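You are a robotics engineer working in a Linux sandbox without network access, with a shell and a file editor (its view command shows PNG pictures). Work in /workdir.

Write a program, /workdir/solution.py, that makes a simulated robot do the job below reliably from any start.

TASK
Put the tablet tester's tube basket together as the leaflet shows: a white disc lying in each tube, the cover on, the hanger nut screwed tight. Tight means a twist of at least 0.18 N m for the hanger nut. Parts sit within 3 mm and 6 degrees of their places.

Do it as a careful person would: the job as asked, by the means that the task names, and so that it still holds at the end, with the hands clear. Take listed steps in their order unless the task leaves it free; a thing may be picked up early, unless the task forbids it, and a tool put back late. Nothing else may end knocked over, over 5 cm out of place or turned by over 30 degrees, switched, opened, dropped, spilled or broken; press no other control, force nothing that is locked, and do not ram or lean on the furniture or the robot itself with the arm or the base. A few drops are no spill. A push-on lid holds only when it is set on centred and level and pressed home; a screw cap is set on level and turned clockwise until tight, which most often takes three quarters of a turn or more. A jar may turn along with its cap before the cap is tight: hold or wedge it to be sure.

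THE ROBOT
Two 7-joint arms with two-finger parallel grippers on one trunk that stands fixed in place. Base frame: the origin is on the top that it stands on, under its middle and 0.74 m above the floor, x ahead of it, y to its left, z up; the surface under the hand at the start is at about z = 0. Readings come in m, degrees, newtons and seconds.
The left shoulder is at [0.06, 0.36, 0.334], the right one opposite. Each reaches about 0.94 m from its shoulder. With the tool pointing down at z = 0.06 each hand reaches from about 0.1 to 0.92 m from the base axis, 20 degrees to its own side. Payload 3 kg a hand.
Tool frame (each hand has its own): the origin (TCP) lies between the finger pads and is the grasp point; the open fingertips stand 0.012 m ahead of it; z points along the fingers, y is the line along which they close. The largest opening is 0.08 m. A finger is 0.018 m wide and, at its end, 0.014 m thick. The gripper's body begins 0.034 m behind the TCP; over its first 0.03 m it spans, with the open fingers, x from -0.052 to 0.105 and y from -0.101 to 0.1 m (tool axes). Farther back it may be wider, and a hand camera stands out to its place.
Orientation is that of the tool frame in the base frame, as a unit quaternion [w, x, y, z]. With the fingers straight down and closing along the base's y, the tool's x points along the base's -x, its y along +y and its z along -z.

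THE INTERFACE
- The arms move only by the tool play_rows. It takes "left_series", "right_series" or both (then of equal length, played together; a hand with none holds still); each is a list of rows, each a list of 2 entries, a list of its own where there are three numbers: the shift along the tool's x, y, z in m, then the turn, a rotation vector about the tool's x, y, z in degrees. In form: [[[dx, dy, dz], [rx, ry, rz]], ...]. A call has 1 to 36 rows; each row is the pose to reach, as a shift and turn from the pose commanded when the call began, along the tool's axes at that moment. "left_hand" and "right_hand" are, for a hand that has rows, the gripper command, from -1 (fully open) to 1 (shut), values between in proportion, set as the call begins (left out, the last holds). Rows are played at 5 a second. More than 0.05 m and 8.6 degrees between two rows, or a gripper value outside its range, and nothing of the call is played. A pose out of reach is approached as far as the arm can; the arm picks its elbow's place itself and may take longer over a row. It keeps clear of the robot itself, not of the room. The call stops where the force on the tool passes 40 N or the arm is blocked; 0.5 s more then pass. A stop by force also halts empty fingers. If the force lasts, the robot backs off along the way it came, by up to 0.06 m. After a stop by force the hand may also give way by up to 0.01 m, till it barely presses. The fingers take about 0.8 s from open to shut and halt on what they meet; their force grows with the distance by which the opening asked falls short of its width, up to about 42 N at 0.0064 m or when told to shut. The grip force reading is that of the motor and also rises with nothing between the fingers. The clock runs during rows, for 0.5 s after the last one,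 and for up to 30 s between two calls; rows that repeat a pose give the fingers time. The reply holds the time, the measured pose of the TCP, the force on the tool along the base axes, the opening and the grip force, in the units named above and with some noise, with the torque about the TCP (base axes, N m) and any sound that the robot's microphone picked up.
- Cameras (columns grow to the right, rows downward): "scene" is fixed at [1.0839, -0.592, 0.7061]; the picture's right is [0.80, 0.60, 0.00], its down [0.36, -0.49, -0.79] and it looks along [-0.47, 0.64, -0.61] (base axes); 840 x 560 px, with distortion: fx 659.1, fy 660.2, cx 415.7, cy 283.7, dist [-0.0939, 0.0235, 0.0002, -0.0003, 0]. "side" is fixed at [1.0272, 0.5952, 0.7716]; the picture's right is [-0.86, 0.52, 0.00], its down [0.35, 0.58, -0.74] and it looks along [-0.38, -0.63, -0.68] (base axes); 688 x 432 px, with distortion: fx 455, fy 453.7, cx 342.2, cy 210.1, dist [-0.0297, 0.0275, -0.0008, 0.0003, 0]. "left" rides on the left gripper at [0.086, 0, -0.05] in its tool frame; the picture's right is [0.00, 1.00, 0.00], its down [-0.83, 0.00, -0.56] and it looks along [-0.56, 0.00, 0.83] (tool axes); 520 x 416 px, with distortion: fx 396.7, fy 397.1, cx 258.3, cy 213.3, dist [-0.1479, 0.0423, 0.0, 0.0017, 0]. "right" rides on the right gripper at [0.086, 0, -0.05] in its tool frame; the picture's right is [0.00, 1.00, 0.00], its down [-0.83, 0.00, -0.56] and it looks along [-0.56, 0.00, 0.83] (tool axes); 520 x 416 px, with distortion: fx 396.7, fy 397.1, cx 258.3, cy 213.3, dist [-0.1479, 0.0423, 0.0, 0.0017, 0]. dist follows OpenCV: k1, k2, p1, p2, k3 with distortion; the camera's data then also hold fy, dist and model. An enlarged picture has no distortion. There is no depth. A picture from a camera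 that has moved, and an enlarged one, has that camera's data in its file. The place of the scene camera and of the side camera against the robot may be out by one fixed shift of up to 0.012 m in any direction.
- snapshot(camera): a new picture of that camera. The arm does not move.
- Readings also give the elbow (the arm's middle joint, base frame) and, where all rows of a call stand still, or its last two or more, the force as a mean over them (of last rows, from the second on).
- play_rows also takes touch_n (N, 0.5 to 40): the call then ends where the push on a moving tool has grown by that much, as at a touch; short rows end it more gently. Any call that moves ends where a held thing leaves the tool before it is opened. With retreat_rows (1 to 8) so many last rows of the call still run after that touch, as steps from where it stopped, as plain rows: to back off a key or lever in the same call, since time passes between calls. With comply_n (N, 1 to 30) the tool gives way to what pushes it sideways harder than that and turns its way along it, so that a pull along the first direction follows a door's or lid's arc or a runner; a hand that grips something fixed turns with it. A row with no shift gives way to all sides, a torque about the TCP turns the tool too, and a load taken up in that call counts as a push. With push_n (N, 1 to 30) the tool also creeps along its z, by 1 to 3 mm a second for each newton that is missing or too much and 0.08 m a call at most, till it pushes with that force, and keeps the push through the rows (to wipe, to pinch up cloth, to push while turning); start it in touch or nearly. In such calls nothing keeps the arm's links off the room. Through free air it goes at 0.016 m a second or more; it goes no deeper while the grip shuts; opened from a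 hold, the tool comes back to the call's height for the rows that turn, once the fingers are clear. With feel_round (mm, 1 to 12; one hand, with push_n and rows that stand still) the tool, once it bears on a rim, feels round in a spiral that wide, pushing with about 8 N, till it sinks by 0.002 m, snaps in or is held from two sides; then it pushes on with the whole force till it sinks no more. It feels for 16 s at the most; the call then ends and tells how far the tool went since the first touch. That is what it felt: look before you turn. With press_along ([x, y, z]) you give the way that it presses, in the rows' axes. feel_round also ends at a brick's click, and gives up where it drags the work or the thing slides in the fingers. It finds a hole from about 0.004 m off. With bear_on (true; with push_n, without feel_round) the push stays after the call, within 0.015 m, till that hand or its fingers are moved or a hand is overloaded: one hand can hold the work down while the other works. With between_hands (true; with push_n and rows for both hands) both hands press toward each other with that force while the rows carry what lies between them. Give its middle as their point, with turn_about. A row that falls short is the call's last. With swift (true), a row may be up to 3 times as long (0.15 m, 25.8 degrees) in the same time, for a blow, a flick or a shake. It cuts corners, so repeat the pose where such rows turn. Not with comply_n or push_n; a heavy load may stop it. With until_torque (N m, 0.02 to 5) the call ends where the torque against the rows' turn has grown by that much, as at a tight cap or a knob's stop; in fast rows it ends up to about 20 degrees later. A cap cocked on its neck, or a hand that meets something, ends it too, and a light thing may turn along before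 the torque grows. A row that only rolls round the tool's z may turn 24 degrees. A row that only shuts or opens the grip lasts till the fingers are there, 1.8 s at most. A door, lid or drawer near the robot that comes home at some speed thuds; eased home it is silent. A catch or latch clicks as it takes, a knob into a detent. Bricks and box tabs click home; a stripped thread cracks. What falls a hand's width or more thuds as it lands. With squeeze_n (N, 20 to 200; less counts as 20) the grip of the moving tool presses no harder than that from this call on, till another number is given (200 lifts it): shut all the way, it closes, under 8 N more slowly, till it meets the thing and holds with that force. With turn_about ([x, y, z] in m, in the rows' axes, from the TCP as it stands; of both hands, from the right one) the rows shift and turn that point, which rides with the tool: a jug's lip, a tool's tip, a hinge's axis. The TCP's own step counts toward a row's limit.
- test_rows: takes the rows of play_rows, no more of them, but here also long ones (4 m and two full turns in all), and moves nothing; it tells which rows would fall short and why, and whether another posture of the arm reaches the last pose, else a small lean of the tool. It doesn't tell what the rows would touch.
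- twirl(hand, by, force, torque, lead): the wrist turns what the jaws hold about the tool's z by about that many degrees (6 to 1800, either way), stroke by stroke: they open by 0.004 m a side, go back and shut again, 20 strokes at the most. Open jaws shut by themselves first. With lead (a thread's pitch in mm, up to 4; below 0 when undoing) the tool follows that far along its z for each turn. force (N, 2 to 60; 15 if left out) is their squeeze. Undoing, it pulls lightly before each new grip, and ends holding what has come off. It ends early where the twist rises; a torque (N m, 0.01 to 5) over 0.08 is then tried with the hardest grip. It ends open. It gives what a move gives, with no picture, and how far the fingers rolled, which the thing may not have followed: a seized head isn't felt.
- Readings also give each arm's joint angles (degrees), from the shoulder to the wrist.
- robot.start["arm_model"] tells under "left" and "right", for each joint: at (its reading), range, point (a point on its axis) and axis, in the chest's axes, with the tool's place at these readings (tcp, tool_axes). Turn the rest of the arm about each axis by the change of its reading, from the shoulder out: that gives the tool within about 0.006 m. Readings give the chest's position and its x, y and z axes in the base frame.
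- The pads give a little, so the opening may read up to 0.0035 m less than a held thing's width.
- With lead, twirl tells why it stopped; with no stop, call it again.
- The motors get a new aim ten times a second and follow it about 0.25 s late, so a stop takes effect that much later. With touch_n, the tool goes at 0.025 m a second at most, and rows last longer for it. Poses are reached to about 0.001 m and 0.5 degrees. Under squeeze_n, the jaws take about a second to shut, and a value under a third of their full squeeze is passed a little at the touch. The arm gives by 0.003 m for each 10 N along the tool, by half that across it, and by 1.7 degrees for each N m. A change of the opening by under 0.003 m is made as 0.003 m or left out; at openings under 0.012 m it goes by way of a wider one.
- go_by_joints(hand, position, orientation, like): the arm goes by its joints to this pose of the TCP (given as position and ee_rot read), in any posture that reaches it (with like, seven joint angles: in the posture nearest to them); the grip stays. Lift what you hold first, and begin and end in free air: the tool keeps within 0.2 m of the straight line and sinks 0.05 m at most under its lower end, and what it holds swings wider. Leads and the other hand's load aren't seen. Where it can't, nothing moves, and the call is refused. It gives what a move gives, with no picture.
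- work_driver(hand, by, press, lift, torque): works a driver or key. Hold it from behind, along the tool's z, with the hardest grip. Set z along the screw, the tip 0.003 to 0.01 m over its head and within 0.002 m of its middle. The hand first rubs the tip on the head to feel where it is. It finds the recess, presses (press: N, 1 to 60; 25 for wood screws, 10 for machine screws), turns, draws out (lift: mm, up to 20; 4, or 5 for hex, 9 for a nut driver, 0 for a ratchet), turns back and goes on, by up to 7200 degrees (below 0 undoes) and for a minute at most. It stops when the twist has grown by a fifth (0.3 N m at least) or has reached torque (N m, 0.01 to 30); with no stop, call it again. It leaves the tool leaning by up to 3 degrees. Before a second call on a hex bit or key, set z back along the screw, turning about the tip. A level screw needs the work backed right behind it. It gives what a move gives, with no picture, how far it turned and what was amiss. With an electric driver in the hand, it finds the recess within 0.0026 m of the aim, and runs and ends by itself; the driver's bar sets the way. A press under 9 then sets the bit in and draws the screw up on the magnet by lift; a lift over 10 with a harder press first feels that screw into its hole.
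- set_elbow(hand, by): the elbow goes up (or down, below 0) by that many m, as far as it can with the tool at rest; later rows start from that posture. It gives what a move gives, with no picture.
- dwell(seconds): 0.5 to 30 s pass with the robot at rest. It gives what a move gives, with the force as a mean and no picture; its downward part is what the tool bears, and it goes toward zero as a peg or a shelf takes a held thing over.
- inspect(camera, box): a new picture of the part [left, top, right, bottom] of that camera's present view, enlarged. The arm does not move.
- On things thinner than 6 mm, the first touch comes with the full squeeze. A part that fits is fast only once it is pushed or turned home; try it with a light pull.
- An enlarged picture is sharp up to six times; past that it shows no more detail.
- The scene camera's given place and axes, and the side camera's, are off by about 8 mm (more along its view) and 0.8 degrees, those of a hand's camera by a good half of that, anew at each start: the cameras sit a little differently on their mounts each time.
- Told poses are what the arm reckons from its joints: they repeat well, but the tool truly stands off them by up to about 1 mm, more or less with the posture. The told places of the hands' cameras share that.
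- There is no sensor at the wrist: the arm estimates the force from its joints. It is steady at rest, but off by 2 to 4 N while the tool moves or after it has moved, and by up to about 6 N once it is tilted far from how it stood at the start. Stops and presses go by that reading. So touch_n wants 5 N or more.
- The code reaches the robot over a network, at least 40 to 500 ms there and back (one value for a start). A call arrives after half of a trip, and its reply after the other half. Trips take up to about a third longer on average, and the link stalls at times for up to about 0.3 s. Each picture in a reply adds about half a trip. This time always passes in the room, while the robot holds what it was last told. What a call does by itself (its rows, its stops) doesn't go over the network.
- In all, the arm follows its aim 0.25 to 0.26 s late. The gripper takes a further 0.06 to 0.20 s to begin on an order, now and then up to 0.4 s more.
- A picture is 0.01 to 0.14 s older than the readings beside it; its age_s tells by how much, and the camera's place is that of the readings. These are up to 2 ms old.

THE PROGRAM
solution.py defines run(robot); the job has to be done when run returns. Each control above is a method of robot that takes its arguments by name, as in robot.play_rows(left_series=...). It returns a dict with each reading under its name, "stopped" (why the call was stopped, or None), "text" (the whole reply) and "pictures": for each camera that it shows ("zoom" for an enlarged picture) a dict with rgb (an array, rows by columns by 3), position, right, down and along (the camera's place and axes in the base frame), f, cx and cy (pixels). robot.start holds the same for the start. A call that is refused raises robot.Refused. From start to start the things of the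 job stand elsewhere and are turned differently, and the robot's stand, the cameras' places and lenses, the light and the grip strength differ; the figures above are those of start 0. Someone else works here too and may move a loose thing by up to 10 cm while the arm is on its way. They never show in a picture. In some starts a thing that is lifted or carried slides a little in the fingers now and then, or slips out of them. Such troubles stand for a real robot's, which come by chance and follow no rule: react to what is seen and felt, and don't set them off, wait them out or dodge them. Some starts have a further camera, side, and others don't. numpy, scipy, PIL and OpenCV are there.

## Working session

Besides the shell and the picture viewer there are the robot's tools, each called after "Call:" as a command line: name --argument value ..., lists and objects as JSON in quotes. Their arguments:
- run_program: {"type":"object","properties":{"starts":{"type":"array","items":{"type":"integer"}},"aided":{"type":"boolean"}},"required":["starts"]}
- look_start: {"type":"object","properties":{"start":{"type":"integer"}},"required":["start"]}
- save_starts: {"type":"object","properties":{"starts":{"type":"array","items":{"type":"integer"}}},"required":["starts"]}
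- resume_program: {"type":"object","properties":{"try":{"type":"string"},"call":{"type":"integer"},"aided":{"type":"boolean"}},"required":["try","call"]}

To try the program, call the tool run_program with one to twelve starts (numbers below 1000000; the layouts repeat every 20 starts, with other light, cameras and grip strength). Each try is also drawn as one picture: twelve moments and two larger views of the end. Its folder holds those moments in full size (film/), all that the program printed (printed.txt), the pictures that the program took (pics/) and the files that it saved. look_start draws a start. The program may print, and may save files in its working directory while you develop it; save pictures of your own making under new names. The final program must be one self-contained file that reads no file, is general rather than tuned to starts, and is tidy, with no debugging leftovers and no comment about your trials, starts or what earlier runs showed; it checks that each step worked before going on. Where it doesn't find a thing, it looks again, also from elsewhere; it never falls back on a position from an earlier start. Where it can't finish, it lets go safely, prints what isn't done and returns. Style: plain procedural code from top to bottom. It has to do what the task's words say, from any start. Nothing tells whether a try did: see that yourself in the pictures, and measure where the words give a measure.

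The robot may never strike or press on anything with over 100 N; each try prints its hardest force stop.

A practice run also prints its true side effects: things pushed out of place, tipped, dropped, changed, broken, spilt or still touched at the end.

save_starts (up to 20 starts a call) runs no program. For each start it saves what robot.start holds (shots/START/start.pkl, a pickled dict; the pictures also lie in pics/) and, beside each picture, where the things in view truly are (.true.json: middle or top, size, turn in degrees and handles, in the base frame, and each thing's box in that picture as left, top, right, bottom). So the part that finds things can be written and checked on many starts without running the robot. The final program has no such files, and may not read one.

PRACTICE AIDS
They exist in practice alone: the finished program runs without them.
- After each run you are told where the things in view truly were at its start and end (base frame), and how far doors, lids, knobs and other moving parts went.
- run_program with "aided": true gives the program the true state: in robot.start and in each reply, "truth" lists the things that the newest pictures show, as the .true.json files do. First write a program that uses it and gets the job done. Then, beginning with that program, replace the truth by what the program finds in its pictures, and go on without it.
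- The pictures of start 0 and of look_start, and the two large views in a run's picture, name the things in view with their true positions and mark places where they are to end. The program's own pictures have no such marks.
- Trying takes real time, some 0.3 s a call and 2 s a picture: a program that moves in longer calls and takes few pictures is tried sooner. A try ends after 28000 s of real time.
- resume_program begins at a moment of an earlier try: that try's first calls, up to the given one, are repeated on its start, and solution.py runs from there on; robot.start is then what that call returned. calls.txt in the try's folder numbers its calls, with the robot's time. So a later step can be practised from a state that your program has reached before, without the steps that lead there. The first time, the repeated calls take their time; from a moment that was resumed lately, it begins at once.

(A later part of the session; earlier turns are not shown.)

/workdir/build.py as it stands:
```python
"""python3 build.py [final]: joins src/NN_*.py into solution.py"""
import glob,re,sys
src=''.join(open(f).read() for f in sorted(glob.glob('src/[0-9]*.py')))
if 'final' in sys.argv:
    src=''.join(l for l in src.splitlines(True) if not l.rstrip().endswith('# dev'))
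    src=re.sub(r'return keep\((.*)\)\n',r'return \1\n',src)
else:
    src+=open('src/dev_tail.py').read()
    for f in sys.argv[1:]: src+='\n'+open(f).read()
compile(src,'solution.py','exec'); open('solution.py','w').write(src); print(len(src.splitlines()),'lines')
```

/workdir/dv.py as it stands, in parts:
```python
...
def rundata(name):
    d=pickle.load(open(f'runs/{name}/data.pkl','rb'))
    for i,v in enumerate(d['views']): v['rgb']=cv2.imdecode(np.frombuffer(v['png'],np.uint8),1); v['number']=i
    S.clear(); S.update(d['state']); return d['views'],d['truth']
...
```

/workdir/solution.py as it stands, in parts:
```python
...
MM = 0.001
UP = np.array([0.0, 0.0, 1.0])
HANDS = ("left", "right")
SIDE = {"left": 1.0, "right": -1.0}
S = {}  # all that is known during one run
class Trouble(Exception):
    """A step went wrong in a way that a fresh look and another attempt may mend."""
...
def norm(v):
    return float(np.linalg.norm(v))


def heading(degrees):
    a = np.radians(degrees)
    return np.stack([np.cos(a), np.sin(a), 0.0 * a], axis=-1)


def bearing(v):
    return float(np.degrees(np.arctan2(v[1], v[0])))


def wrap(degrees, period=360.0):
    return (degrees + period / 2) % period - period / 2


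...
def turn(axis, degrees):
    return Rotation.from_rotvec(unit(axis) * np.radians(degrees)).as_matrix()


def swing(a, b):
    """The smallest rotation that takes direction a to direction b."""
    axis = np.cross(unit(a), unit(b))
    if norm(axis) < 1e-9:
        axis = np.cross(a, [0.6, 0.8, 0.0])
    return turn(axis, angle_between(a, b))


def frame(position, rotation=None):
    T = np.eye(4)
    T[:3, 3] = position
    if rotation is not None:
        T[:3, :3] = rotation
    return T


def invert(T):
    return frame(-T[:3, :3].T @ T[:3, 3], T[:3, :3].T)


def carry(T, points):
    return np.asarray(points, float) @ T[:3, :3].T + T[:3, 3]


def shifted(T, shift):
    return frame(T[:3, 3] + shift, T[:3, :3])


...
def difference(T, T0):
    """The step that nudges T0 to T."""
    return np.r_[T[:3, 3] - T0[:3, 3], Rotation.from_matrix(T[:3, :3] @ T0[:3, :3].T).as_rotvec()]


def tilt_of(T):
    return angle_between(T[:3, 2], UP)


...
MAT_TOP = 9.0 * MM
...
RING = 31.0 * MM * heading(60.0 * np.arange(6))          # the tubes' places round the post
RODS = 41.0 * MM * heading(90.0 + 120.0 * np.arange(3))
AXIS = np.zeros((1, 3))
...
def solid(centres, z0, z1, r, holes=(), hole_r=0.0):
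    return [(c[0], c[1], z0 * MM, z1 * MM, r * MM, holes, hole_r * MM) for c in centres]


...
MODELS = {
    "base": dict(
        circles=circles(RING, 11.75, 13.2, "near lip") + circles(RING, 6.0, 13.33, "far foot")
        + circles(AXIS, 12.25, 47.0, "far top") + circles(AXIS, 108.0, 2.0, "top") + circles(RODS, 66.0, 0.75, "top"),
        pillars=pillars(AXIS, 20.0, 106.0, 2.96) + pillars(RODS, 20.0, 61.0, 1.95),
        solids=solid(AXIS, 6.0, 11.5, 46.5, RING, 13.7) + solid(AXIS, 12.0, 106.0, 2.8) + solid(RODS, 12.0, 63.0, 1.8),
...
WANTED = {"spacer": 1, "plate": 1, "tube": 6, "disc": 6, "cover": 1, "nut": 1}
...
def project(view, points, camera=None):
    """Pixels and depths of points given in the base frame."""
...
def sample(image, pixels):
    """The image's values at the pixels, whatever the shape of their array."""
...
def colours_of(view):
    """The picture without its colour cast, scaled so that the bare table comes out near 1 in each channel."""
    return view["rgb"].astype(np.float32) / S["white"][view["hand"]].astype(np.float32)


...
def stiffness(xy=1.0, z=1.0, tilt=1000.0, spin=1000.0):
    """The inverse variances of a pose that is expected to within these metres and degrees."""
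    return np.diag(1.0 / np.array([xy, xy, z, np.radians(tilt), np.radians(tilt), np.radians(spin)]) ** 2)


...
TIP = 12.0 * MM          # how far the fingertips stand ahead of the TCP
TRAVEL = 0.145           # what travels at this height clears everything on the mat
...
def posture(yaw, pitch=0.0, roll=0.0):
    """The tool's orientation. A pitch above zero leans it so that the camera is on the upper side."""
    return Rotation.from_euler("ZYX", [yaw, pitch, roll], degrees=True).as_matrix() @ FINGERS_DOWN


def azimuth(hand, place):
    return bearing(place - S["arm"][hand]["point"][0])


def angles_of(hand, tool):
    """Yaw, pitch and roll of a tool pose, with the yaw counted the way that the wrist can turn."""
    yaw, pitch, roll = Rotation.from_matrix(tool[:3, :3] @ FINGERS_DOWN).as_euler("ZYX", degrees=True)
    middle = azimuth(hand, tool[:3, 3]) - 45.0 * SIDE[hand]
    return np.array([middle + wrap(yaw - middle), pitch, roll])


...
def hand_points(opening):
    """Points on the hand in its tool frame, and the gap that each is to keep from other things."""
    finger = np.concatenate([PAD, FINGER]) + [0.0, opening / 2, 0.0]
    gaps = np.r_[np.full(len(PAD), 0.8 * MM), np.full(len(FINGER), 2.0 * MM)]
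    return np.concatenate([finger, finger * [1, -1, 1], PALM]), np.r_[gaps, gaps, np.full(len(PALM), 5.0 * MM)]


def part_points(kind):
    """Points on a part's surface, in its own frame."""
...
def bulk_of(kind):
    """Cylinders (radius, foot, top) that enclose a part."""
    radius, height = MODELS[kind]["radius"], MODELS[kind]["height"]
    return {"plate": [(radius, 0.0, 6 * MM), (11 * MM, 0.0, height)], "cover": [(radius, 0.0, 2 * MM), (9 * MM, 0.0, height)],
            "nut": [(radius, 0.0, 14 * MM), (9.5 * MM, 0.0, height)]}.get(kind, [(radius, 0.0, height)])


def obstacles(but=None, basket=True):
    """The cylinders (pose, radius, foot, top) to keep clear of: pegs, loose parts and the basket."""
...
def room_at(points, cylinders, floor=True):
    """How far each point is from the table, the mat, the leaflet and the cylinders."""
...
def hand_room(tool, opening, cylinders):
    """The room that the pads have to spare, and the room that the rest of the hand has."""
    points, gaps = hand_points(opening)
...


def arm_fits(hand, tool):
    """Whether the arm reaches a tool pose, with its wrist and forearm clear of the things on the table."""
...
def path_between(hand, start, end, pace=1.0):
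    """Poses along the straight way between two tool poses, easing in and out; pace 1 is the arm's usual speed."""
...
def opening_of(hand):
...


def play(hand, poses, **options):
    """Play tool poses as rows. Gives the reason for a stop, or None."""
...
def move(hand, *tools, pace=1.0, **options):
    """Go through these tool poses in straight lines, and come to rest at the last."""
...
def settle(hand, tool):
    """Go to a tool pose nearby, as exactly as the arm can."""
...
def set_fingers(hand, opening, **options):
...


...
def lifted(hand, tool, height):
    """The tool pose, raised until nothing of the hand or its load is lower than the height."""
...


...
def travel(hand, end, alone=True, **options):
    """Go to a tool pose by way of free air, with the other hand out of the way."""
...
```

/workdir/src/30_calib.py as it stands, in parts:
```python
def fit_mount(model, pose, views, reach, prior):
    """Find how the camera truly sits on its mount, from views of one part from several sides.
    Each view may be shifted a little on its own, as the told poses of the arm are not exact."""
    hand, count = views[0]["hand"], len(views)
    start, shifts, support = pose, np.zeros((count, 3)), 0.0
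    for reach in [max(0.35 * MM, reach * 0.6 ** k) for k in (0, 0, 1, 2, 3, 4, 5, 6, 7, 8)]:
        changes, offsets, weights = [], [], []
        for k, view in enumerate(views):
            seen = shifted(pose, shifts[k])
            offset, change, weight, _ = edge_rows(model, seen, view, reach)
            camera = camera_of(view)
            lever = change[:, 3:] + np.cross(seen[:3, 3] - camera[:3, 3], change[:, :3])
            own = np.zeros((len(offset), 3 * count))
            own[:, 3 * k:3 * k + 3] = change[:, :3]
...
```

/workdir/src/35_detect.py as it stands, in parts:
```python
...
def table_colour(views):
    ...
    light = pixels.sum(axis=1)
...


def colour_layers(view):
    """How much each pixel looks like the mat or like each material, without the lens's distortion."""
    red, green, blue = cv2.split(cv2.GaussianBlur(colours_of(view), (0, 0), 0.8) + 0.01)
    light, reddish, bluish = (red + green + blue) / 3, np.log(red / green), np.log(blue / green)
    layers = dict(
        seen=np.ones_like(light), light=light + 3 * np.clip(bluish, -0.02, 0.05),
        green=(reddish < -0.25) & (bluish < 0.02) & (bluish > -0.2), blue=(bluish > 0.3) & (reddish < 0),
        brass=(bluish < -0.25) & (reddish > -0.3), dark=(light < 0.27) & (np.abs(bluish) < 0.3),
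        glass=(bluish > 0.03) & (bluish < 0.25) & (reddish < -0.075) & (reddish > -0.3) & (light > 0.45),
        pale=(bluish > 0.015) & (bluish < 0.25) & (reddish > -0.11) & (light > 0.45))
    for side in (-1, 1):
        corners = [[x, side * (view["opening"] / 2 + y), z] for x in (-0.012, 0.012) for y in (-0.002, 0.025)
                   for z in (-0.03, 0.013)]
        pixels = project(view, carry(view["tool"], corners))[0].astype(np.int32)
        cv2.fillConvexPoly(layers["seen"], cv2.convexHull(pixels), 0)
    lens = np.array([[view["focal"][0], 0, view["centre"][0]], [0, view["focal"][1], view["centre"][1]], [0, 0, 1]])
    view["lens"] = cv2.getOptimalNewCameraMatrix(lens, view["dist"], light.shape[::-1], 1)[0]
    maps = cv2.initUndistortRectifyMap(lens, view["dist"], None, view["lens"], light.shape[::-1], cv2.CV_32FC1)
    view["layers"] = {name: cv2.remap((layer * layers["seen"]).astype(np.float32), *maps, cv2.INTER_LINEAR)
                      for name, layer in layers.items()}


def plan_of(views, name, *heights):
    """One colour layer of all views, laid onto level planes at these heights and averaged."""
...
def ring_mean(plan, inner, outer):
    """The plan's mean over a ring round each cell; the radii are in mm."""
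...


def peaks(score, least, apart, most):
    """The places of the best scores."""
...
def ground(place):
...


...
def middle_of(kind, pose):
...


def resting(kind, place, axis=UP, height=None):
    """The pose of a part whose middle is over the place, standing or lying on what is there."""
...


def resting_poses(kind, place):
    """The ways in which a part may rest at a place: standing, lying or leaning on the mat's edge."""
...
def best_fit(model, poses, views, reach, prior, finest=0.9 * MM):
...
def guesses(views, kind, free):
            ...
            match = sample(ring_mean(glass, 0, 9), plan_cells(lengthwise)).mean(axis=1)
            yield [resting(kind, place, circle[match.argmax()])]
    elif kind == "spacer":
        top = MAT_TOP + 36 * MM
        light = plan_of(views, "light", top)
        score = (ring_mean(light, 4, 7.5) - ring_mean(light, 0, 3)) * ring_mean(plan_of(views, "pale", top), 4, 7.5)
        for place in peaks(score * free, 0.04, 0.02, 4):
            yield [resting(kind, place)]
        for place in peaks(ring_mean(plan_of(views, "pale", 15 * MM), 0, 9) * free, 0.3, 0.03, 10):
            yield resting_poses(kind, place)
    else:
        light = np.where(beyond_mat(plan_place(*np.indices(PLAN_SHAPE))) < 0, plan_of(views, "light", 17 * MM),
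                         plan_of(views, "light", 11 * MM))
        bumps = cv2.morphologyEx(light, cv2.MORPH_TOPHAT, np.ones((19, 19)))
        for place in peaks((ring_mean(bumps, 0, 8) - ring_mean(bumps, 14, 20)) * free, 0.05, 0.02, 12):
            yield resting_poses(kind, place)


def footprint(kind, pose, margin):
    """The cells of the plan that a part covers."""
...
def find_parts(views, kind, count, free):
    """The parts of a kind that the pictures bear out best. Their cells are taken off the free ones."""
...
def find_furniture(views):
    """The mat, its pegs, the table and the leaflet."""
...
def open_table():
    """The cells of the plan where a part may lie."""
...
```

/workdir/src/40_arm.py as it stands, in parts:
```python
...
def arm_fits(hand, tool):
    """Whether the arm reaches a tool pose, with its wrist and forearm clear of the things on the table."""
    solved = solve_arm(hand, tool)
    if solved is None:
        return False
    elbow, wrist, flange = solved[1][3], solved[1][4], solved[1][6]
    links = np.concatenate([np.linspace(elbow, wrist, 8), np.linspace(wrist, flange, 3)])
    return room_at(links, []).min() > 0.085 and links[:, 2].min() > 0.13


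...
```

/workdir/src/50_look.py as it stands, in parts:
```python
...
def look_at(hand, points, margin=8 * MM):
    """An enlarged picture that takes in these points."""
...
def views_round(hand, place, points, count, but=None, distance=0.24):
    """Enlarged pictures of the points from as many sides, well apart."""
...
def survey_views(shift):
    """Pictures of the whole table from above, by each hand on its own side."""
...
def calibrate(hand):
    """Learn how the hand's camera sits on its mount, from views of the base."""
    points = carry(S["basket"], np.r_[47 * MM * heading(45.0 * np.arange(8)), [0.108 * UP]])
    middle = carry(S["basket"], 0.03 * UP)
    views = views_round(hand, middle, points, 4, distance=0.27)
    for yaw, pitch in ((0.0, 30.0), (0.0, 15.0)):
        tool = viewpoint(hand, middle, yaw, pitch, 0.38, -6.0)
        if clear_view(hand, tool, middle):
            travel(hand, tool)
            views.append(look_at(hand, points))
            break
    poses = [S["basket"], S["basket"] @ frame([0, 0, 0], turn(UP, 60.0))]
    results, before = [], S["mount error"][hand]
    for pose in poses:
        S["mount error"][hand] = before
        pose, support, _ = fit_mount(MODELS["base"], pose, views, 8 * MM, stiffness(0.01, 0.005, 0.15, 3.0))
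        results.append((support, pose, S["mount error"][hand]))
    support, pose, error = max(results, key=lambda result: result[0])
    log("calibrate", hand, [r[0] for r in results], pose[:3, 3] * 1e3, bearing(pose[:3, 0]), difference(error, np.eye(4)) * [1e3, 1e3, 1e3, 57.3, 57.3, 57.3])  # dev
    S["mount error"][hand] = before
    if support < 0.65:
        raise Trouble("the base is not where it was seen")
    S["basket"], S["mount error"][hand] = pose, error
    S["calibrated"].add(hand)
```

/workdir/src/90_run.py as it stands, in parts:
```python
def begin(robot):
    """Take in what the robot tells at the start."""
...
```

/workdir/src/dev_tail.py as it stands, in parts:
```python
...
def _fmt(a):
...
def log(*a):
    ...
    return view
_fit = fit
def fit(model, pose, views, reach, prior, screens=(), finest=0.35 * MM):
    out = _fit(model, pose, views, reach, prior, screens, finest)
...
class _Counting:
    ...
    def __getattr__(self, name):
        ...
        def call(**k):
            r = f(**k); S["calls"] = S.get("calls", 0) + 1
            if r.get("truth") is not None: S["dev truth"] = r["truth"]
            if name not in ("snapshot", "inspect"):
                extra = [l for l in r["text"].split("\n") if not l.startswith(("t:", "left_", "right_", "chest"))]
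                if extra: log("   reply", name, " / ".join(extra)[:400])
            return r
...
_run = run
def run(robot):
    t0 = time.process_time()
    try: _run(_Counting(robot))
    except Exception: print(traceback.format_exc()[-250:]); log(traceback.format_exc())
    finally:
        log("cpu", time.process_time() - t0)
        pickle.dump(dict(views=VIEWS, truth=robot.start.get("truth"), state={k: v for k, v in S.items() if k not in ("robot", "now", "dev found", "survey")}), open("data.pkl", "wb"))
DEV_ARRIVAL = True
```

```bash
cd /workdir && python3 - <<'EOF'
s=open('src/30_calib.py').read()
s='''

def rough_shift(pose, view):
    """The level shift that lays the base's blue top, with its six grey pockets, best onto a picture."""
    circle = heading(30.0 * np.arange(12) + 30.0)
    blue = np.r_[43 * MM * circle[::2], 24 * MM * circle[::2], 12 * MM * circle] + 13 * MM * UP
    other = np.r_[RING + 9 * MM * UP, 55 * MM * circle + 6 * MM * UP]
    steps = np.arange(-30.0, 30.1, 1.5) * MM
    shifts = np.stack(np.meshgrid(steps, steps, [0.0]), axis=-1).reshape(-1, 1, 3)
    colours = cv2.GaussianBlur(colours_of(view), (0, 0), 6.0)
    bluish = (colours[..., 2] - colours[..., 1]) / (colours[..., 2] + 0.1)
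    inside, around = (sample(bluish, project(view, carry(pose, spots) + shifts)[0]).mean(axis=1) for spots in (blue, other))
    return shifts[(inside - around).argmax(), 0]
'''+s.replace('start, shifts, support = pose, np.zeros((count, 3)), 0.0','start, shifts, support = pose, np.array([rough_shift(pose, view) for view in views]), 0.0').replace('(0, 0, 1, 2, 3, 4, 5, 6, 7, 8)','(0, 0, 1, 2, 3, 4, 5, 6, 7)')
open('src/30_calib.py','w').write(s)
s=open('src/50_look.py').read()
s=s.replace('np.r_[47 * MM * heading(45.0 * np.arange(8)), [0.108 * UP]]','np.r_[56 * MM * heading(45.0 * np.arange(8)), [0.115 * UP]]').replace('views, 8 * MM, stiffness(0.01, 0.005, 0.15, 3.0)','views, 5 * MM, stiffness(0.02, 0.003, 0.15, 3.0)')
s=s.replace('''    poses = [S["basket"], S["basket"] @ frame([0, 0, 0], turn(UP, 60.0))]
    results, before = [], S["mount error"][hand]
    for pose in poses:
''','''    results, before = [], S["mount error"][hand]
    for spin in (0.0, 60.0):
        pose = resting("base", S["basket"][:3, 3]) @ frame([0, 0, 0], turn(UP, bearing(S["basket"][:3, 0]) + spin))
''')
open('src/50_look.py','w').write(s)
s=open('src/dev_tail.py').read()
s=s.replace('"left_", "right_", "chest"','"left_", "right_", "chest", "left joints allow", "right joints allow"').replace('DEV_ARRIVAL = True','DEV_ARRIVAL = False')
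s=s.replace('_fit = fit\n','''def against(kind, pose):
    """offset of the nearest true part from an estimate, mm"""
    T = [t for t in (S.get("dev truth") or []) if t["name"].endswith(kind)]
    if not T: return ""
    m = carry(pose, [0, 0, MODELS[kind]["height"] / 2]); t = min(T, key=lambda t: norm(m - t["centre"]))
    return "true-est " + _fmt((t["centre"] - m) * 1e3) + " true tilt %s" % t["tilt"]
_fit = fit
''')
open('src/dev_tail.py','w').write(s)
EOF
cat > t11.py <<'EOF'
from dv import *
V,T=rundata('006_start25')
p,sup,sh=fit_mount(MODELS['base'],S['basket'],V[12:17],5*MM,stiffness(0.02,0.003,0.15,3)); print(sup,p[:3,3],difference(S['mount error']['right'],np.eye(4))*[1e3,1e3,1e3,57,57,57],np.abs(sh).max())
EOF
python3 t11.py
cat > src/60_handle.py <<'EOF'


# ---------------------------------------------------------------- taking parts up and standing them upright

# The width that the fingers close on, the height of the top of that stretch, and how far down it they reach.
GRIPS = {kind: np.array(sizes) * MM for kind, sizes in dict(
    spacer=(16.0, 36.0, 12.0), plate=(22.0, 20.0, 8.5), tube=(25.8, 77.5, 7.0), disc=(20.7, 9.5, 5.5),
    cover=(18.0, 14.5, 9.0), nut=(23.6, 14.0, 12.0)).items()}
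RIGHTS_ITSELF = {"tube": 1.0, "spacer": 6.0, "disc": 38.0, "nut": 26.0}  # the tilt at which a part may be let go
SQUEEZE = 25.0
LEAST_SUPPORT = {"nut": 0.35}


def other_end_up(kind, pose):
    return pose @ frame(MODELS[kind]["height"] * UP, turn([1, 0, 0], 180.0))


def level(pose, height):
    """The pose stood straight, with its foot at this height."""
    return frame(np.r_[pose[:2, 3], height], swing(pose[:3, 2], UP) @ pose[:3, :3])


def measure(hand, part):
    """Find a part's pose exactly, from two sides."""
    kind, model, middle = part["kind"], MODELS[part["kind"]], middle_of(part["kind"], part["pose"])
    views = views_round(hand, middle, carry(part["pose"], part_points(kind)), 2, but=part)
    poses = [part["pose"]]
    if kind == "plate":
        poses.append(part["pose"] @ frame([0, 0, 0], turn(UP, 60.0)))
    if kind in ("disc", "spacer", "nut"):
        poses += resting_poses(kind, middle)
    pose, support = best_fit(model, poses, views, 3.5 * MM, stiffness(5 * MM, 1.5 * MM, 8.0, 8.0), 0.45 * MM)
    if pose[2, 2] < 0 and kind in ("disc", "spacer", "tube"):
        pose = other_end_up(kind, pose)
    if tilt_of(pose) < 4.0 and abs(pose[2, 3] - ground(pose[:3, 3])) < 2.5 * MM:
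        pose, support = fit(model, level(pose, ground(pose[:3, 3])), views, 1.0 * MM, stiffness(3 * MM, 0.6 * MM, 0.1, 3.0))
    log("measure", hand, kind, support, pose[:3, 3] * 1e3, "tilt", tilt_of(pose), "moved", (middle_of(kind, pose) - middle) * 1e3, against(kind, pose))  # dev
    if support < LEAST_SUPPORT.get(kind, 0.45):
        raise Trouble(f"the {kind} is not where it was seen")
    part["pose"] = pose


def backed(tool, distance):
    return tool @ frame([0.0, 0.0, -distance])


def grip_room(hand, part, tool):
    """The opening with which the fingers can reach round a part here, and a score for the room left; or None."""
    cylinders = obstacles(but=part)
    for extra in (14 * MM, 8 * MM):
        opening = GRIPS[part["kind"]][0] + extra
        pads, rest = np.min([hand_room(backed(tool, back), opening, cylinders) for back in (0.0, 0.012, 0.03)], axis=0)
        if min(pads, rest) > 0:
            hover = backed(tool, 0.03)
            reached = arm_fits(hand, tool) and arm_fits(hand, hover) and arm_fits(hand, lifted(hand, hover, TRAVEL + 0.07))
            return (opening, (min(pads, 3 * MM) * 3 + min(rest, 12 * MM) + extra / 2) / MM) if reached else None
    return None


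def effort_to(hand, tool):
    """A small cost for turning the wrist far, or towards the end of its range."""
    yaw = angles_of(hand, tool)[0]
    middle = azimuth(hand, tool[:3, 3]) - 45.0 * SIDE[hand]
    return abs(yaw - angles_of(hand, S["tool"][hand])[0]) / 60 + (abs(yaw - middle) / 70) ** 2


def grip_from_above(hand, part):
    """The best grip along the part's axis, which serves to put it in its place: (tool pose, opening) or None."""
    _, top, depth = GRIPS[part["kind"]]
    pose, options = part["pose"], []
    if tilt_of(pose) > 20.0:
        return None
    for yaw in range(-180, 180, 15):
        tool = frame(carry(pose, (top - depth + TIP) * UP), swing(UP, pose[:3, 2]) @ posture(yaw))
        room = grip_room(hand, part, tool)
        if room:
            options.append((effort_to(hand, tool) - room[1], tool, room[0]))
    return min(options, key=lambda option: option[0])[1:] if options else None


def set_down_pose(kind, in_hand, place, yaw, pitch, gap=0.0):
    """The tool pose at which a held part is over the place, with its lowest point so far above the mat."""
    turned = frame([0, 0, 0], posture(yaw, pitch)) @ in_hand
    lowest = carry(turned, part_points(kind))[:, 2].min()
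    return frame(np.r_[place[:2] - middle_of(kind, turned)[:2], MAT_TOP + gap - lowest], posture(yaw, pitch))


def righting(kind, in_hand):
    """The pitch and the gap at which a part held from the side is best let go, and a cost for that; or None."""
    upright = -np.degrees(np.arctan2(-in_hand[0, 2], -in_hand[2, 2]))
    points, gaps = hand_points(GRIPS[kind][0] + 10 * MM)
    options = []
    for tilt in np.arange(0.0, RIGHTS_ITSELF[kind] + 0.1, 2.0):
        pitch = upright - np.sign(upright) * tilt
        heights = carry(set_down_pose(kind, in_hand, np.zeros(3), 0.0, pitch), points)[:, 2]
        gap = max(0.0, (MAT_TOP + gaps + 0.3 * MM - heights).max())
        if abs(pitch) < 66.0 and gap < (3 * MM if kind == "disc" else 0.5 * MM):
            options.append((tilt / RIGHTS_ITSELF[kind] * 10 + 2 * gap / MM + max(0.0, abs(pitch) - 45) / 4, pitch, gap))
    return min(options) if options else None


def grips_from_the_side(hand, part):
    """Grips across a part that lies or leans, best first: (tool pose, opening, pose in hand, righting or None)."""
    kind, options = part["kind"], []
    poses = [part["pose"]] + ([] if kind == "nut" else [other_end_up(kind, part["pose"])])
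    heights = {"tube": (0.066, 0.058), "spacer": (0.028,), "disc": (4.75 * MM,), "nut": (7 * MM,)}[kind]
    for pose in poses:
        for yaw in bearing(pose[:3, 2]) + np.array([0.0, 180.0]):
            for pitch in (-24, -16, -8, 0, 10, 20, 30, 38, 45):
                for height in heights:
                    for across, along in ((0, 4), (0, 7), (-4, 5), (4, 5), (-5, 8), (5, 8), (0, 9.5)):
                        spot = carry(pose, height * UP) - posture(yaw, pitch) @ [across * MM, 0.0, along * MM]
                        tool = frame(spot, posture(yaw, pitch))
                        in_hand = invert(tool) @ pose
                        room = grip_room(hand, part, tool) if in_hand[2, 2] < 0.2 else None
                        if room:
                            way = righting(kind, in_hand)
                            cost = (way[0] if way else 100 + abs(pitch)) + abs(across) / 2 + along / 2 - room[1] / 2
                            options.append((cost + effort_to(hand, tool), (tool, room[0], in_hand, way)))
    return [grip for _, grip in sorted(options, key=lambda option: option[0])]


def free_places(hand, but):
    """Places on the mat with room all round, the handiest first."""
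    pose, half = S["mat"]
    places = carry(pose, [[x, y, 0.0] for x in np.arange(0.04 - half[0], half[0] - 0.035, 0.025)
                          for y in np.arange(0.04 - half[1], half[1] - 0.035, 0.03)])
    low = room_at(places + 5 * MM * UP, obstacles(but), floor=False)
    high = room_at(places + 0.06 * UP, obstacles(but), floor=False)
    cost = (np.linalg.norm(places[:, :2] - [0.56, 0.22 * SIDE[hand]], axis=1) - 3 * np.minimum(low, 0.05)
            - 2 * np.minimum(high, 0.11))
    return [places[k] for k in np.argsort(cost) if low[k] > 0.028]


def plan_set_down(hand, part, in_hand, pitch, gap, then=lambda part: True):
    """A tool pose at which to let go of a part on a free place, or None. The part as it would be there has to
    satisfy the test."""
    kind, cylinders = part["kind"], obstacles(but=part)
    for place in free_places(hand, part)[:40]:
        tools = [set_down_pose(kind, in_hand, place, yaw, pitch, gap) for yaw in range(-180, 180, 20)]
        for tool in sorted(tools, key=lambda tool: effort_to(hand, tool)):
            ways = (tool, backed(tool, 0.04), shifted(tool, 0.15 * UP))
            points = np.concatenate([carry(way, hand_points(GRIPS[kind][0] + 12 * MM)[0][::2]) for way in ways[:2]])
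            if (room_at(points, cylinders, floor=False).min() > 12 * MM and all(arm_fits(hand, way) for way in ways)
                    and room_at(carry(tool @ in_hand, part_points(kind)), cylinders, floor=False).min() > 12 * MM
                    and then(dict(part, pose=tool @ in_hand))):
                return tool
    return None


def check_grip(hand):
    held = S["held"][hand]
    if abs(opening_of(hand) - GRIPS[held["kind"]][0] + 1.0 * MM) > 3.0 * MM:
        raise Trouble(f"the {held['kind']} is not in the fingers")


def take(hand, part, tool, opening):
    """Grip a part, after a last look from just above it, and lift it."""
    kind, pose = part["kind"], part["pose"]
    clear = TIP + 10 * MM - carry(invert(tool) @ pose, part_points(kind))[:, 2].min()
    back = float(np.clip(clear, 0.02, 0.045))
    travel(hand, backed(tool, back), **{hand + "_hand": 1.0 - opening / 0.04})
    view = look_at(hand, carry(pose, part_points(kind)))
    seen, support = fit(MODELS[kind], pose, [view], 2.5 * MM, stiffness(2 * MM, 0.3 * MM, 0.2, 1.0))
    shift = middle_of(kind, seen) - middle_of(kind, pose)
    log("take", hand, kind, support, "shift", shift * 1e3, "angles", angles_of(hand, tool), "open", opening * 1e3)  # dev
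    if support < LEAST_SUPPORT.get(kind, 0.4) or norm(shift) > 4 * MM:
        raise Trouble(f"the {kind} is no longer where it was")
    tool = shifted(tool, shift)
    settle(hand, backed(tool, back))
    move(hand, tool, pace=0.4, touch_n=8.0)
    settle(hand, tool)
    set_fingers(hand, 0.0, squeeze_n=SQUEEZE)
    in_hand = invert(S["tool"][hand]) @ seen
    in_hand[1, 3] -= middle_of(kind, in_hand)[1]
    S["parts"] = [other for other in S["parts"] if other is not part]
    S["held"][hand] = dict(kind=kind, origin=(seen, S["tool"][hand]), **{"in hand": in_hand})
    log("gripped", opening_of(hand) * 1e3, S["now"][hand + "_finger_force"], "in hand", in_hand[:3, 3] * 1e3, in_hand[:3, 2])  # dev
    check_grip(hand)
    move(hand, shifted(S["tool"][hand], 0.03 * UP), pace=0.4)
    check_grip(hand)


def see_held(hand, view):
    """Find how the part now sits in the fingers."""
    check_grip(hand)
    held, tool = S["held"][hand], view["tool"]
    kind, expected = held["kind"], tool @ held["in hand"]
    axes = np.kron(np.eye(2), tool[:3, :3])
    spread = np.r_[1.0 * MM, 0.3 * MM, 1.0 * MM, np.radians([0.3, 1.5, 1.0])]
    pose, support = fit(MODELS[kind], expected, [view], 2.0 * MM, axes @ np.diag(spread ** -2) @ axes.T)
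    log("held", kind, support, "change", (axes.T @ difference(pose, expected)) * [1e3, 1e3, 1e3, 57.3, 57.3, 57.3])  # dev
    if support < LEAST_SUPPORT.get(kind, 0.4):
        raise Trouble(f"the {kind} has slid in the fingers")
    held["in hand"] = invert(tool) @ pose


def held_points(hand):
    held = S["held"][hand]
    return carry(S["tool"][hand] @ held["in hand"], part_points(held["kind"]))


def let_go(hand, extra=10 * MM):
    """Open the fingers and draw them back."""
    set_fingers(hand, opening_of(hand) + extra)
    S["held"][hand] = None
    move(hand, backed(S["tool"][hand], 0.035), pace=0.4)


def set_down(hand, tool, gap):
    """Put the held part on the mat at this tool pose. Gives the pose in which it was let go."""
    held = S["held"][hand]
    place, (yaw, pitch, _) = middle_of(held["kind"], tool @ held["in hand"]), angles_of(hand, tool)
    travel(hand, shifted(tool, 0.02 * UP))
    see_held(hand, look_at(hand, held_points(hand)))
    tool = set_down_pose(held["kind"], held["in hand"], place, yaw, pitch, gap)
    play(hand, path_between(hand, S["tool"][hand], tool, 0.3) + [tool], touch_n=6.0)
    pose = S["tool"][hand] @ held["in hand"]
    let_go(hand)
    return pose


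def stand_up(hand, part):
    """Stand a lying or leaning part on a free place of the mat; or, where the hand can't get at it the right way for
    that, lay it down where it can."""
    kind = part["kind"]
    grips = grips_from_the_side(hand, part) if kind in RIGHTS_ITSELF else []
    for tool, opening, in_hand, way in [grip for grip in grips if grip[3]][:4] + [grip for grip in grips if not grip[3]][:2]:
        if way:
            pitch, gap, then = way[1], way[2], lambda there: True
        else:
            pitch, gap = angles_of(hand, tool)[1], 0.0
            then = lambda there: any(grip[3] for grip in grips_from_the_side(hand, there))
        S["parts"] = [other for other in S["parts"] if other is not part]
        down = plan_set_down(hand, part, in_hand, pitch, gap, then)
        S["parts"].append(part)
        if down is not None:
            log("stand up", hand, kind, len(grips), "way", way, "in hand", in_hand[:3, 3] * 1e3, "down", down[:3, 3] * 1e3, angles_of(hand, down))  # dev
            take(hand, part, tool, opening)
            pose = set_down(hand, down, gap)
            part["pose"] = resting(kind, middle_of(kind, pose)) if way else pose
            S["parts"].append(part)
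            return True
    return False


def fetch(part):
    """Get a part into a hand, gripped along its axis. Gives the hand."""
    for _ in range(4):
        near = "left" if part["pose"][1, 3] > 0 else "right"
        measure(near, part)
        for hand in (near, HANDS[near == "left"]):
            grip = grip_from_above(hand, part)
            if grip:
                take(hand, part, *grip)
                return hand
            if tilt_of(part["pose"]) > 20.0 and stand_up(hand, part):
                break
        else:
            part["hemmed in"] = True
            raise Trouble(f"no hand can get at the {part['kind']}")
    raise Trouble(f"the {part['kind']} does not stay upright")
EOF
cat > src/70_build.py <<'EOF'


# ---------------------------------------------------------------- putting the basket together

STEPS = ([("spacer", 0), ("plate", 0)] + [(kind, k) for kind in ("tube", "disc") for k in range(6)]
         + [("cover", 0), ("nut", 0)])
SEAT_HEIGHTS = {"spacer": 13.0, "plate": 49.0, "tube": 6.0, "disc": 6.0, "cover": 83.5, "nut": 98.0}
# The heights of a part's foot over the base's at which its aim is checked on the way down.
CHECK_HEIGHTS = {"spacer": (128, 112), "plate": (128, 112), "tube": (128, 90, 60), "disc": (128, 88),
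                 "cover": (128, 112), "nut": (128, 112)}


def seat_of(kind, number):
    """A part's place in the base's frame."""
    return frame(SEAT_HEIGHTS[kind] * MM * UP + (RING[number] if kind in ("tube", "disc") else 0.0))


def basket_model():
    """The edges of the base with all that has been put on it, but for the parts that lie too deep to show well."""
    whole = dict(circles=[], pillars=[], solids=[])
    for kind, seat in [("base", np.eye(4))] + [(kind, seat_of(kind, number)) for kind, number in S["fitted"]]:
        x, y, z = seat[:3, 3]
        model = MODELS[kind]
        if kind not in ("disc", "spacer"):
            whole["circles"] += [(a + x, b + y, c + z, *rest) for a, b, c, *rest in model["circles"]]
            whole["pillars"] += [(a + x, b + y, c + z, d + z, r) for a, b, c, d, r in model["pillars"]]
            whole["solids"] += [(a + x, b + y, c + z, d + z, *rest) for a, b, c, d, *rest in model["solids"]]
        if kind == "spacer":
            whole["solids"] += solid(AXIS, 13.0, 49.0, 8.3)
        if kind == "cover":
            whole["solids"] += solid(AXIS, 83.0, 84.0, 44.3)
    return whole


def basket_points():
    kinds = [kind for kind, _ in S["fitted"]]
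    circle = 47 * MM * heading(30.0 * np.arange(12))
    heights = (0.05, 0.085) if "tube" in kinds else (0.005, 0.055) if "plate" in kinds else (0.005, 0.015)
    return carry(S["basket"], np.r_[circle + heights[0] * UP, circle + heights[1] * UP, [0.11 * UP]])


def screens_of(hand, view):
    """What the held part hides."""
    held = S["held"][hand]
    if held is None or held["kind"] == "tube":
        return []
    sizes = [(0.0, 0.0, foot - MM, top + MM, radius + 1.5 * MM, (), 0.0) for radius, foot, top in bulk_of(held["kind"])]
    return [(sizes, view["tool"] @ held["in hand"])]


def see_basket(views, screens=()):
    """Find the basket again; it stands loose on the mat."""
    start = level(S["basket"], S["basket"][2, 3])
    pose, support = fit(basket_model(), start, views, 2.5 * MM, stiffness(3 * MM, 0.5 * MM, 0.1, 2.0), screens)
    log("basket", support, "change", difference(pose, start) * [1e3, 1e3, 1e3, 57.3, 57.3, 57.3])  # dev
    if support < 0.35:
        raise Trouble("the basket is not where it was")
    S["basket"] = pose


def see_seat(kind, number, view, screens):
    """Where the part has to enter. The plate and the tubes have some play, so their own edges decide."""
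    host = {"tube": ("plate", 0), "disc": ("tube", number)}.get(kind)
    if host is None:
        return S["basket"] @ seat_of(kind, number)
    start = S["basket"] @ seat_of(*host)
    model = MODELS[host[0]]
    if kind == "disc":
        model = dict(model, circles=model["circles"][:2], pillars=[])
    pose, support = fit(model, start, [view], 0.9 * MM, stiffness(0.7 * MM, 0.1 * MM, 0.05, 1.0), screens)
    log("seat", support, "change", difference(pose, start) * [1e3, 1e3, 1e3, 57.3, 57.3, 57.3])  # dev
    return (pose if support > 0.3 else start) @ invert(seat_of(*host)) @ seat_of(kind, number)


def basket_cylinders():
    """What the fingers have to keep clear of inside the basket."""
    found = [(S["basket"], 5 * MM, 0.0, 107 * MM)] + [(S["basket"] @ frame(rod), 3 * MM, 0.0, 66 * MM) for rod in RODS]
    return found + [(S["basket"] @ seat_of(kind, number), *size) for kind, number in S["fitted"] for size in bulk_of(kind)]


def tool_over(seat, in_hand, spin, rise):
    """The tool pose that has the held part so far over its seat, with the tool turned by spin against the seat."""
    straight = swing(in_hand[:3, 2], -UP)
    rotation = seat[:3, :3] @ posture(spin) @ straight
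    return frame(carry(seat, rise * UP) - rotation @ in_hand[:3, 3], rotation)


def spin_for_plate(in_hand, near):
    """The tool's turn against the seat, nearest to this one, at which the plate's small holes are over the rods."""
    return near - wrap(bearing((tool_over(np.eye(4), in_hand, near, 0.0) @ in_hand)[:3, 0]), 120.0)


def lowest_rise(hand, seat, spin, cylinders):
    """How far over its seat the part is when the hand can go no lower, or None where it can't get near."""
    held = S["held"][hand]
    opening = GRIPS[held["kind"]][0] + 7 * MM
    least = {"spacer": 20.0, "disc": 70.0}.get(held["kind"], 0.0)
    for rise in (least + np.arange(0.0, 14.0, 0.5)) * MM:
        if min(hand_room(tool_over(seat, held["in hand"], spin, rise), opening, cylinders)) > 0:
            return rise
    return None


def plan_entry(hand, kind, number):
    """The turn of the tool that lets the part be taken lowest."""
    seat, in_hand = S["basket"] @ seat_of(kind, number), S["held"][hand]["in hand"]
    cylinders, options = basket_cylinders() + obstacles(basket=False), []
    spins = [spin_for_plate(in_hand, near) for near in (0, 120, 240)] if kind == "plate" else range(0, 360, 15)
    for spin in spins:
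        tools = [tool_over(seat, in_hand, spin, (height - SEAT_HEIGHTS[kind]) * MM) for height in (140.0, 85.0)]
        rise = lowest_rise(hand, seat, spin, cylinders) if all(arm_fits(hand, tool) for tool in tools) else None
        if rise is not None:
            pads = hand_room(tool_over(seat, in_hand, spin, rise), GRIPS[kind][0] + 7 * MM, cylinders)[0]
            options.append((rise / MM + effort_to(hand, tools[0]) - min(pads, 4 * MM) / MM, spin))
    if not options:
        raise Trouble(f"the {hand} hand can't get over the basket")
    return min(options)[1]


def aim(hand, kind, number):
    """Bring the held part down to just over its entry, steering by the camera. Gives its seat and the tool's turn."""
    held, spin = S["held"][hand], plan_entry(hand, kind, number)
    seat = S["basket"] @ seat_of(kind, number)
    rises = [(height - SEAT_HEIGHTS[kind]) * MM for height in CHECK_HEIGHTS[kind]]
    travel(hand, tool_over(seat, held["in hand"], spin, rises[0]))
    for stage, rise in enumerate(rises):
        if stage:
            move(hand, tool_over(seat, held["in hand"], spin, rise), pace=0.5, touch_n=8.0)
        for _ in range(3):
            view = look_at(hand, np.r_[basket_points(), held_points(hand)], 3 * MM)
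            see_held(hand, view)
            see_basket([view], screens_of(hand, view))
            seat = see_seat(kind, number, view, screens_of(hand, view))
            spin = spin_for_plate(held["in hand"], spin) if kind == "plate" else spin
            tool = tool_over(seat, held["in hand"], spin, rise)
            miss = difference(view["tool"] @ held["in hand"], tool @ held["in hand"])
            log("aim", kind, number, rise * 1e3, "miss", miss * [1e3, 1e3, 1e3, 57.3, 57.3, 57.3], "yaw", angles_of(hand, tool)[0])  # dev
            settle(hand, tool)
            if norm(miss[:2]) < 1.5 * MM and norm(miss[3:]) < np.radians(1.5):
                break
    return seat, spin


def put_in(hand, kind, number):
    """Lower the held part into its place, as far as the fingers can follow it, and let go."""
    seat, spin = aim(hand, kind, number)
    in_hand = S["held"][hand]["in hand"]
    rise = lowest_rise(hand, seat, spin, basket_cylinders())
    if rise is None:
        raise Trouble(f"the {kind} sits badly in the fingers")
    tool = tool_over(seat, in_hand, spin, rise + 0.3 * MM)
    stopped = play(hand, path_between(hand, S["tool"][hand], tool, 0.3) + [tool], touch_n=7.0)
    short = S["tool"][hand][2, 3] - tool[2, 3]
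    log("put in", kind, number, "rise", rise * 1e3, "short", short * 1e3, stopped, S["now"][hand + "_ft_force"])  # dev
    if short > 2.5 * MM:
        raise Trouble(f"the {kind} catches on its way in")
    let_go(hand, 7 * MM)


def check_seat(hand, kind, number):
    """Look whether a part has gone all the way into its place."""
    seat = S["basket"] @ seat_of(kind, number)
    move(hand, lifted(hand, S["tool"][hand], TRAVEL))
    view = look_at(hand, np.r_[basket_points(), carry(seat, part_points(kind))], 3 * MM)
    pose, support = fit(MODELS[kind], seat, [view], 2.0 * MM, stiffness(0.7 * MM, 3 * MM, 0.5, 1.0))
    log("check", kind, number, support, difference(pose, seat) * [1e3, 1e3, 1e3, 57.3, 57.3, 57.3], against(kind, seat))  # dev
EOF
cat > /tmp/run_part.py <<'EOF'
def survey():
    views = survey_views([0.0, 0.0])
    for hand in HANDS:
        S["white"][hand] = table_colour([view for view in views if view["hand"] == hand])
    for view in views:
        colour_layers(view)
    find_furniture(views)
    S["basket"] = find_parts(views, "base", 1, open_table())[0]["pose"]
    for hand in sorted(HANDS, key=lambda hand: S["tool"][hand][1, 3] * SIDE[hand]):
        calibrate(hand)
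    find_furniture(views)
    free = open_table() & (footprint("base", S["basket"], 3 * MM) == 0)
    S["parts"] = [part for kind in ("plate", "cover", "nut", "tube", "spacer", "disc")
                  for part in find_parts(views, kind, WANTED[kind], free)]
    for part in S["parts"]:  # dev
        log("found", part["kind"], part["support"], part["pose"][:3, 3] * 1e3, tilt_of(part["pose"]), against(part["kind"], part["pose"]))  # dev


def run(robot):
    begin(robot)
    survey()
    for kind, number in STEPS[:-1]:
        part = max((part for part in S["parts"] if part["kind"] == kind), key=lambda part: part["support"])
        hand = fetch(part)
        put_in(hand, kind, number)
        check_seat(hand, kind, number)
        S["fitted"].append((kind, number))
    hand = fetch(next(part for part in S["parts"] if part["kind"] == "nut"))
    aim(hand, "nut", 0)
EOF
python3 - <<'EOF'
s=open('/workdir/src/90_run.py').read()
s=s[:s.index('def run(robot)')]+open('/tmp/run_part.py').read()
open('/workdir/src/90_run.py','w').write(s)
s=open('/workdir/src/35_detect.py').read()
s=s.replace('''        for place in peaks(ring_mean(plan_of(views, "pale", 15 * MM), 0, 9) * free, 0.3, 0.03, 10):
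            yield resting_poses(kind, place)
''','')
s=s.replace('dark=(light < 0.27) & (np.abs(bluish) < 0.3)','dark=(light < 0.36) & (reddish > -0.25) & (np.abs(bluish) < 0.25)')
open('/workdir/src/35_detect.py','w').write(s)
EOF
python3 build.py; python3 -m pyflakes solution.py 2>&1 | head
cat > t12.py <<'EOF'
from dv import *
import time
V,T=rundata('006_start25')
S['now']={'left_grip_width':.08,'right_grip_width':.08}
for kind,pose in (('tube',resting('tube',np.array([.38,-.3,0]),heading(0))),('nut',resting('nut',np.array([.6,-.2,0]),heading(40))),('disc',resting('disc',np.array([.6,-.45,0]),heading(90))),('spacer',resting('spacer',np.array([.6,-.2,0]),heading(90)))):
    part=dict(kind=kind,pose=pose); S['parts']=[part]; S['pegs']=[]; t=time.time(); g=grips_from_the_side('right',part); print(kind,len(g),'%.1fs'%(time.time()-t))
    for tool,o,ih,way in g[:2]:
        d=plan_set_down('right',part,ih,way[1],way[2]); print('  ',angles_of('right',tool).round(),(tool[:3,3]*1e3).round(),o,(middle_of(kind,ih)*1e3).round(),np.round(way,4),'down tilt %.0f'%tilt_of(d@ih),angles_of('right',d).round(),(d[:3,3]*1e3).round())
EOF
python3 t12.py
```

```text
0.892105758190155 [ 0.57875688 -0.01034591  0.00878385] [ 4.91203556  3.30323579  2.00943613 -0.69931598  0.15327044 -0.04105341] 9.680109993897616e-05
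1566 lines
python3.13: No module named pyflakes
tube 0 0.6s
nut 1 0.2sTraceback (most recent call last):
  File "/workdir/t12.py", line 8, in <module>
    d=plan_set_down('right',part,ih,way[1],way[2]); print('  ',angles_of('right',tool).round(),(tool[:3,3]*1e3).round(),o,(middle_of(kind,ih)*1e3).round(),np.round(way,4),'down tilt %.0f'%tilt_of(d@ih),angles_of('right',d).round(),(d[:3,3]*1e3).round())
                                    ~~~^^^
TypeError: 'NoneType' object is not subscriptable
```

```bash
cd /workdir && python3 - <<'EOF'
s=open('src/40_arm.py').read()
s=s.replace('''    elbow, wrist, flange = solved[1][3], solved[1][4], solved[1][6]
    links = np.concatenate([np.linspace(elbow, wrist, 8), np.linspace(wrist, flange, 3)])
    return room_at(links, []).min() > 0.085 and links[:, 2].min() > 0.13
''','''    elbow, wrist = solved[1][3], solved[1][4]
    links = np.concatenate([np.linspace(elbow, wrist, 8), np.linspace(wrist, carry(tool, -0.207 * UP), 3)])
    return room_at(links, obstacles()).min() > 0.085
''')
open('src/40_arm.py','w').write(s)
EOF
python3 t12.py; python3 build.py
```

```text
tube 88 0.8s
   [ 0. 38.  0.] [ 407. -300.   19.] 0.0398 [17.  0. 22.] [  1.75 -52.     0.  ] down tilt 0 [ 80. -52.   0.] [ 550. -236.   75.]
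   [ 0. 38.  0.] [ 399. -300.   19.] 0.0398 [11.  0. 17.] [  1.75 -52.     0.  ] down tilt 0 [ 80. -52.   0.] [ 550. -236.   67.]
nut 34 0.3s
   [40. 45. -0.] [ 605. -196.   28.] 0.0376 [ 0. -0.  9.] [  5.3846 -31.       0.    ] down tilt 14 [ 60. -31.  -0.] [ 549. -234.   27.]
   [40. 38.  0.] [ 604. -196.   28.] 0.0376 [-0. -0. 10.] [  7.6923 -32.       0.    ] down tilt 20 [ 60. -32.   0.] [ 549. -234.   28.]
disc 126 0.7s
   [ 90. -24.   0.] [ 600. -454.   19.] 0.0347 [ 0. -0.  9.] [ 6.8421 40.      0.    ] down tilt 26 [20. 40.  0.] [ 557. -227.   25.]
   [90. 38.  0.] [ 600. -444.   18.] 0.0347 [-0. -0. 10.] [  5.7895 -30.       0.    ] down tilt 22 [ 60. -30.   0.] [ 549. -233.   26.]
spacer 51 0.4s
   [ 90. -24.   0.] [ 600. -214.   26.] 0.03 [-9. -0. 14.] [ 8.0833 64.      0.    ] down tilt 2 [20. 64.  0.] [ 559. -227.   41.]
   [ 90. -24.   0.] [ 600. -209.   26.] 0.03 [-4. -0. 12.] [1.16732e+01 6.20000e+01 4.00000e-04] down tilt 4 [20. 62. -0.] [ 559. -226.   37.]
1566 lines
```

Call:
run_program --starts '[25]' --aided true

```text
start 25: the program ran to its end; ended at 298 s after 180 calls; force stops 0; side effects: wb tube5 is still touched; picture: runs/007_start25/film.png
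truly, at the start (base frame, m): basket base middle [0.579, -0.011, 0.063], turned 7.0 degrees; basket spacer middle [0.656, 0.009, 0.027], turned -165.0 degrees; basket guide plate middle [0.684, 0.175, 0.019], turned 138.0 degrees; basket tube middle [0.703, -0.26, 0.048], turned 16.0 degrees; basket disc middle [0.598, 0.356, 0.014], turned -89.0 degrees; basket tube middle [0.664, -0.116, 0.048], turned 90.0 degrees; basket disc middle [0.646, 0.08, 0.014], turned -53.0 degrees; basket tube middle [0.461, -0.031, 0.048], turned -18.0 degrees; basket disc middle [0.72, 0.3, 0.014], turned 145.0 degrees; basket tube middle [0.462, -0.32, 0.048], turned 98.0 degrees; basket disc middle [0.63, 0.27, 0.014], turned -86.0 degrees; basket tube middle [0.564, -0.106, 0.048], turned -62.0 degrees; basket disc middle [0.503, 0.082, 0.014], turned 101.0 degrees; basket tube middle [0.704, 0.043, 0.048], turned -136.0 degrees; basket disc middle [0.488, 0.38, 0.014], turned -146.0 degrees; basket cover middle [0.464, 0.267, 0.016], turned 67.0 degrees
truly, at the end (base frame, m): basket base middle [0.579, -0.011, 0.063], turned 7.0 degrees; basket spacer middle [0.579, -0.011, 0.04], turned -158.0 degrees; basket guide plate middle [0.58, -0.011, 0.068], turned 127.0 degrees; basket tube middle [0.703, -0.26, 0.048], turned 16.0 degrees; basket disc middle [0.598, 0.356, 0.014], turned -89.0 degrees; basket tube middle [0.664, -0.116, 0.048], turned 90.0 degrees; basket disc middle [0.646, 0.08, 0.014], turned -53.0 degrees; basket tube middle [0.461, -0.031, 0.048], turned -18.0 degrees; basket disc middle [0.72, 0.3, 0.014], turned 145.0 degrees; basket tube middle [0.61, -0.007, 0.054], turned 90.0 degrees; basket disc middle [0.63, 0.27, 0.014], turned -86.0 degrees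; basket tube middle [0.592, 0.018, 0.059], turned -70.0 degrees; basket disc middle [0.503, 0.082, 0.014], turned 101.0 degrees; basket tube middle [0.704, 0.043, 0.048], turned -136.0 degrees; basket disc middle [0.488, 0.38, 0.014], turned -146.0 degrees; basket cover middle [0.464, 0.267, 0.016], turned 67.0 degrees
 File "solution.py", line 1507, in run
    put_in(hand, kind, number)
    ~~~~~~^^^^^^^^^^^^^^^^^^^^
  File "solution.py", line 1450, in put_in
    raise Trouble(f"the {kind} catches on its way in")
<run_path>.Trouble: the tube catches on its way in
```

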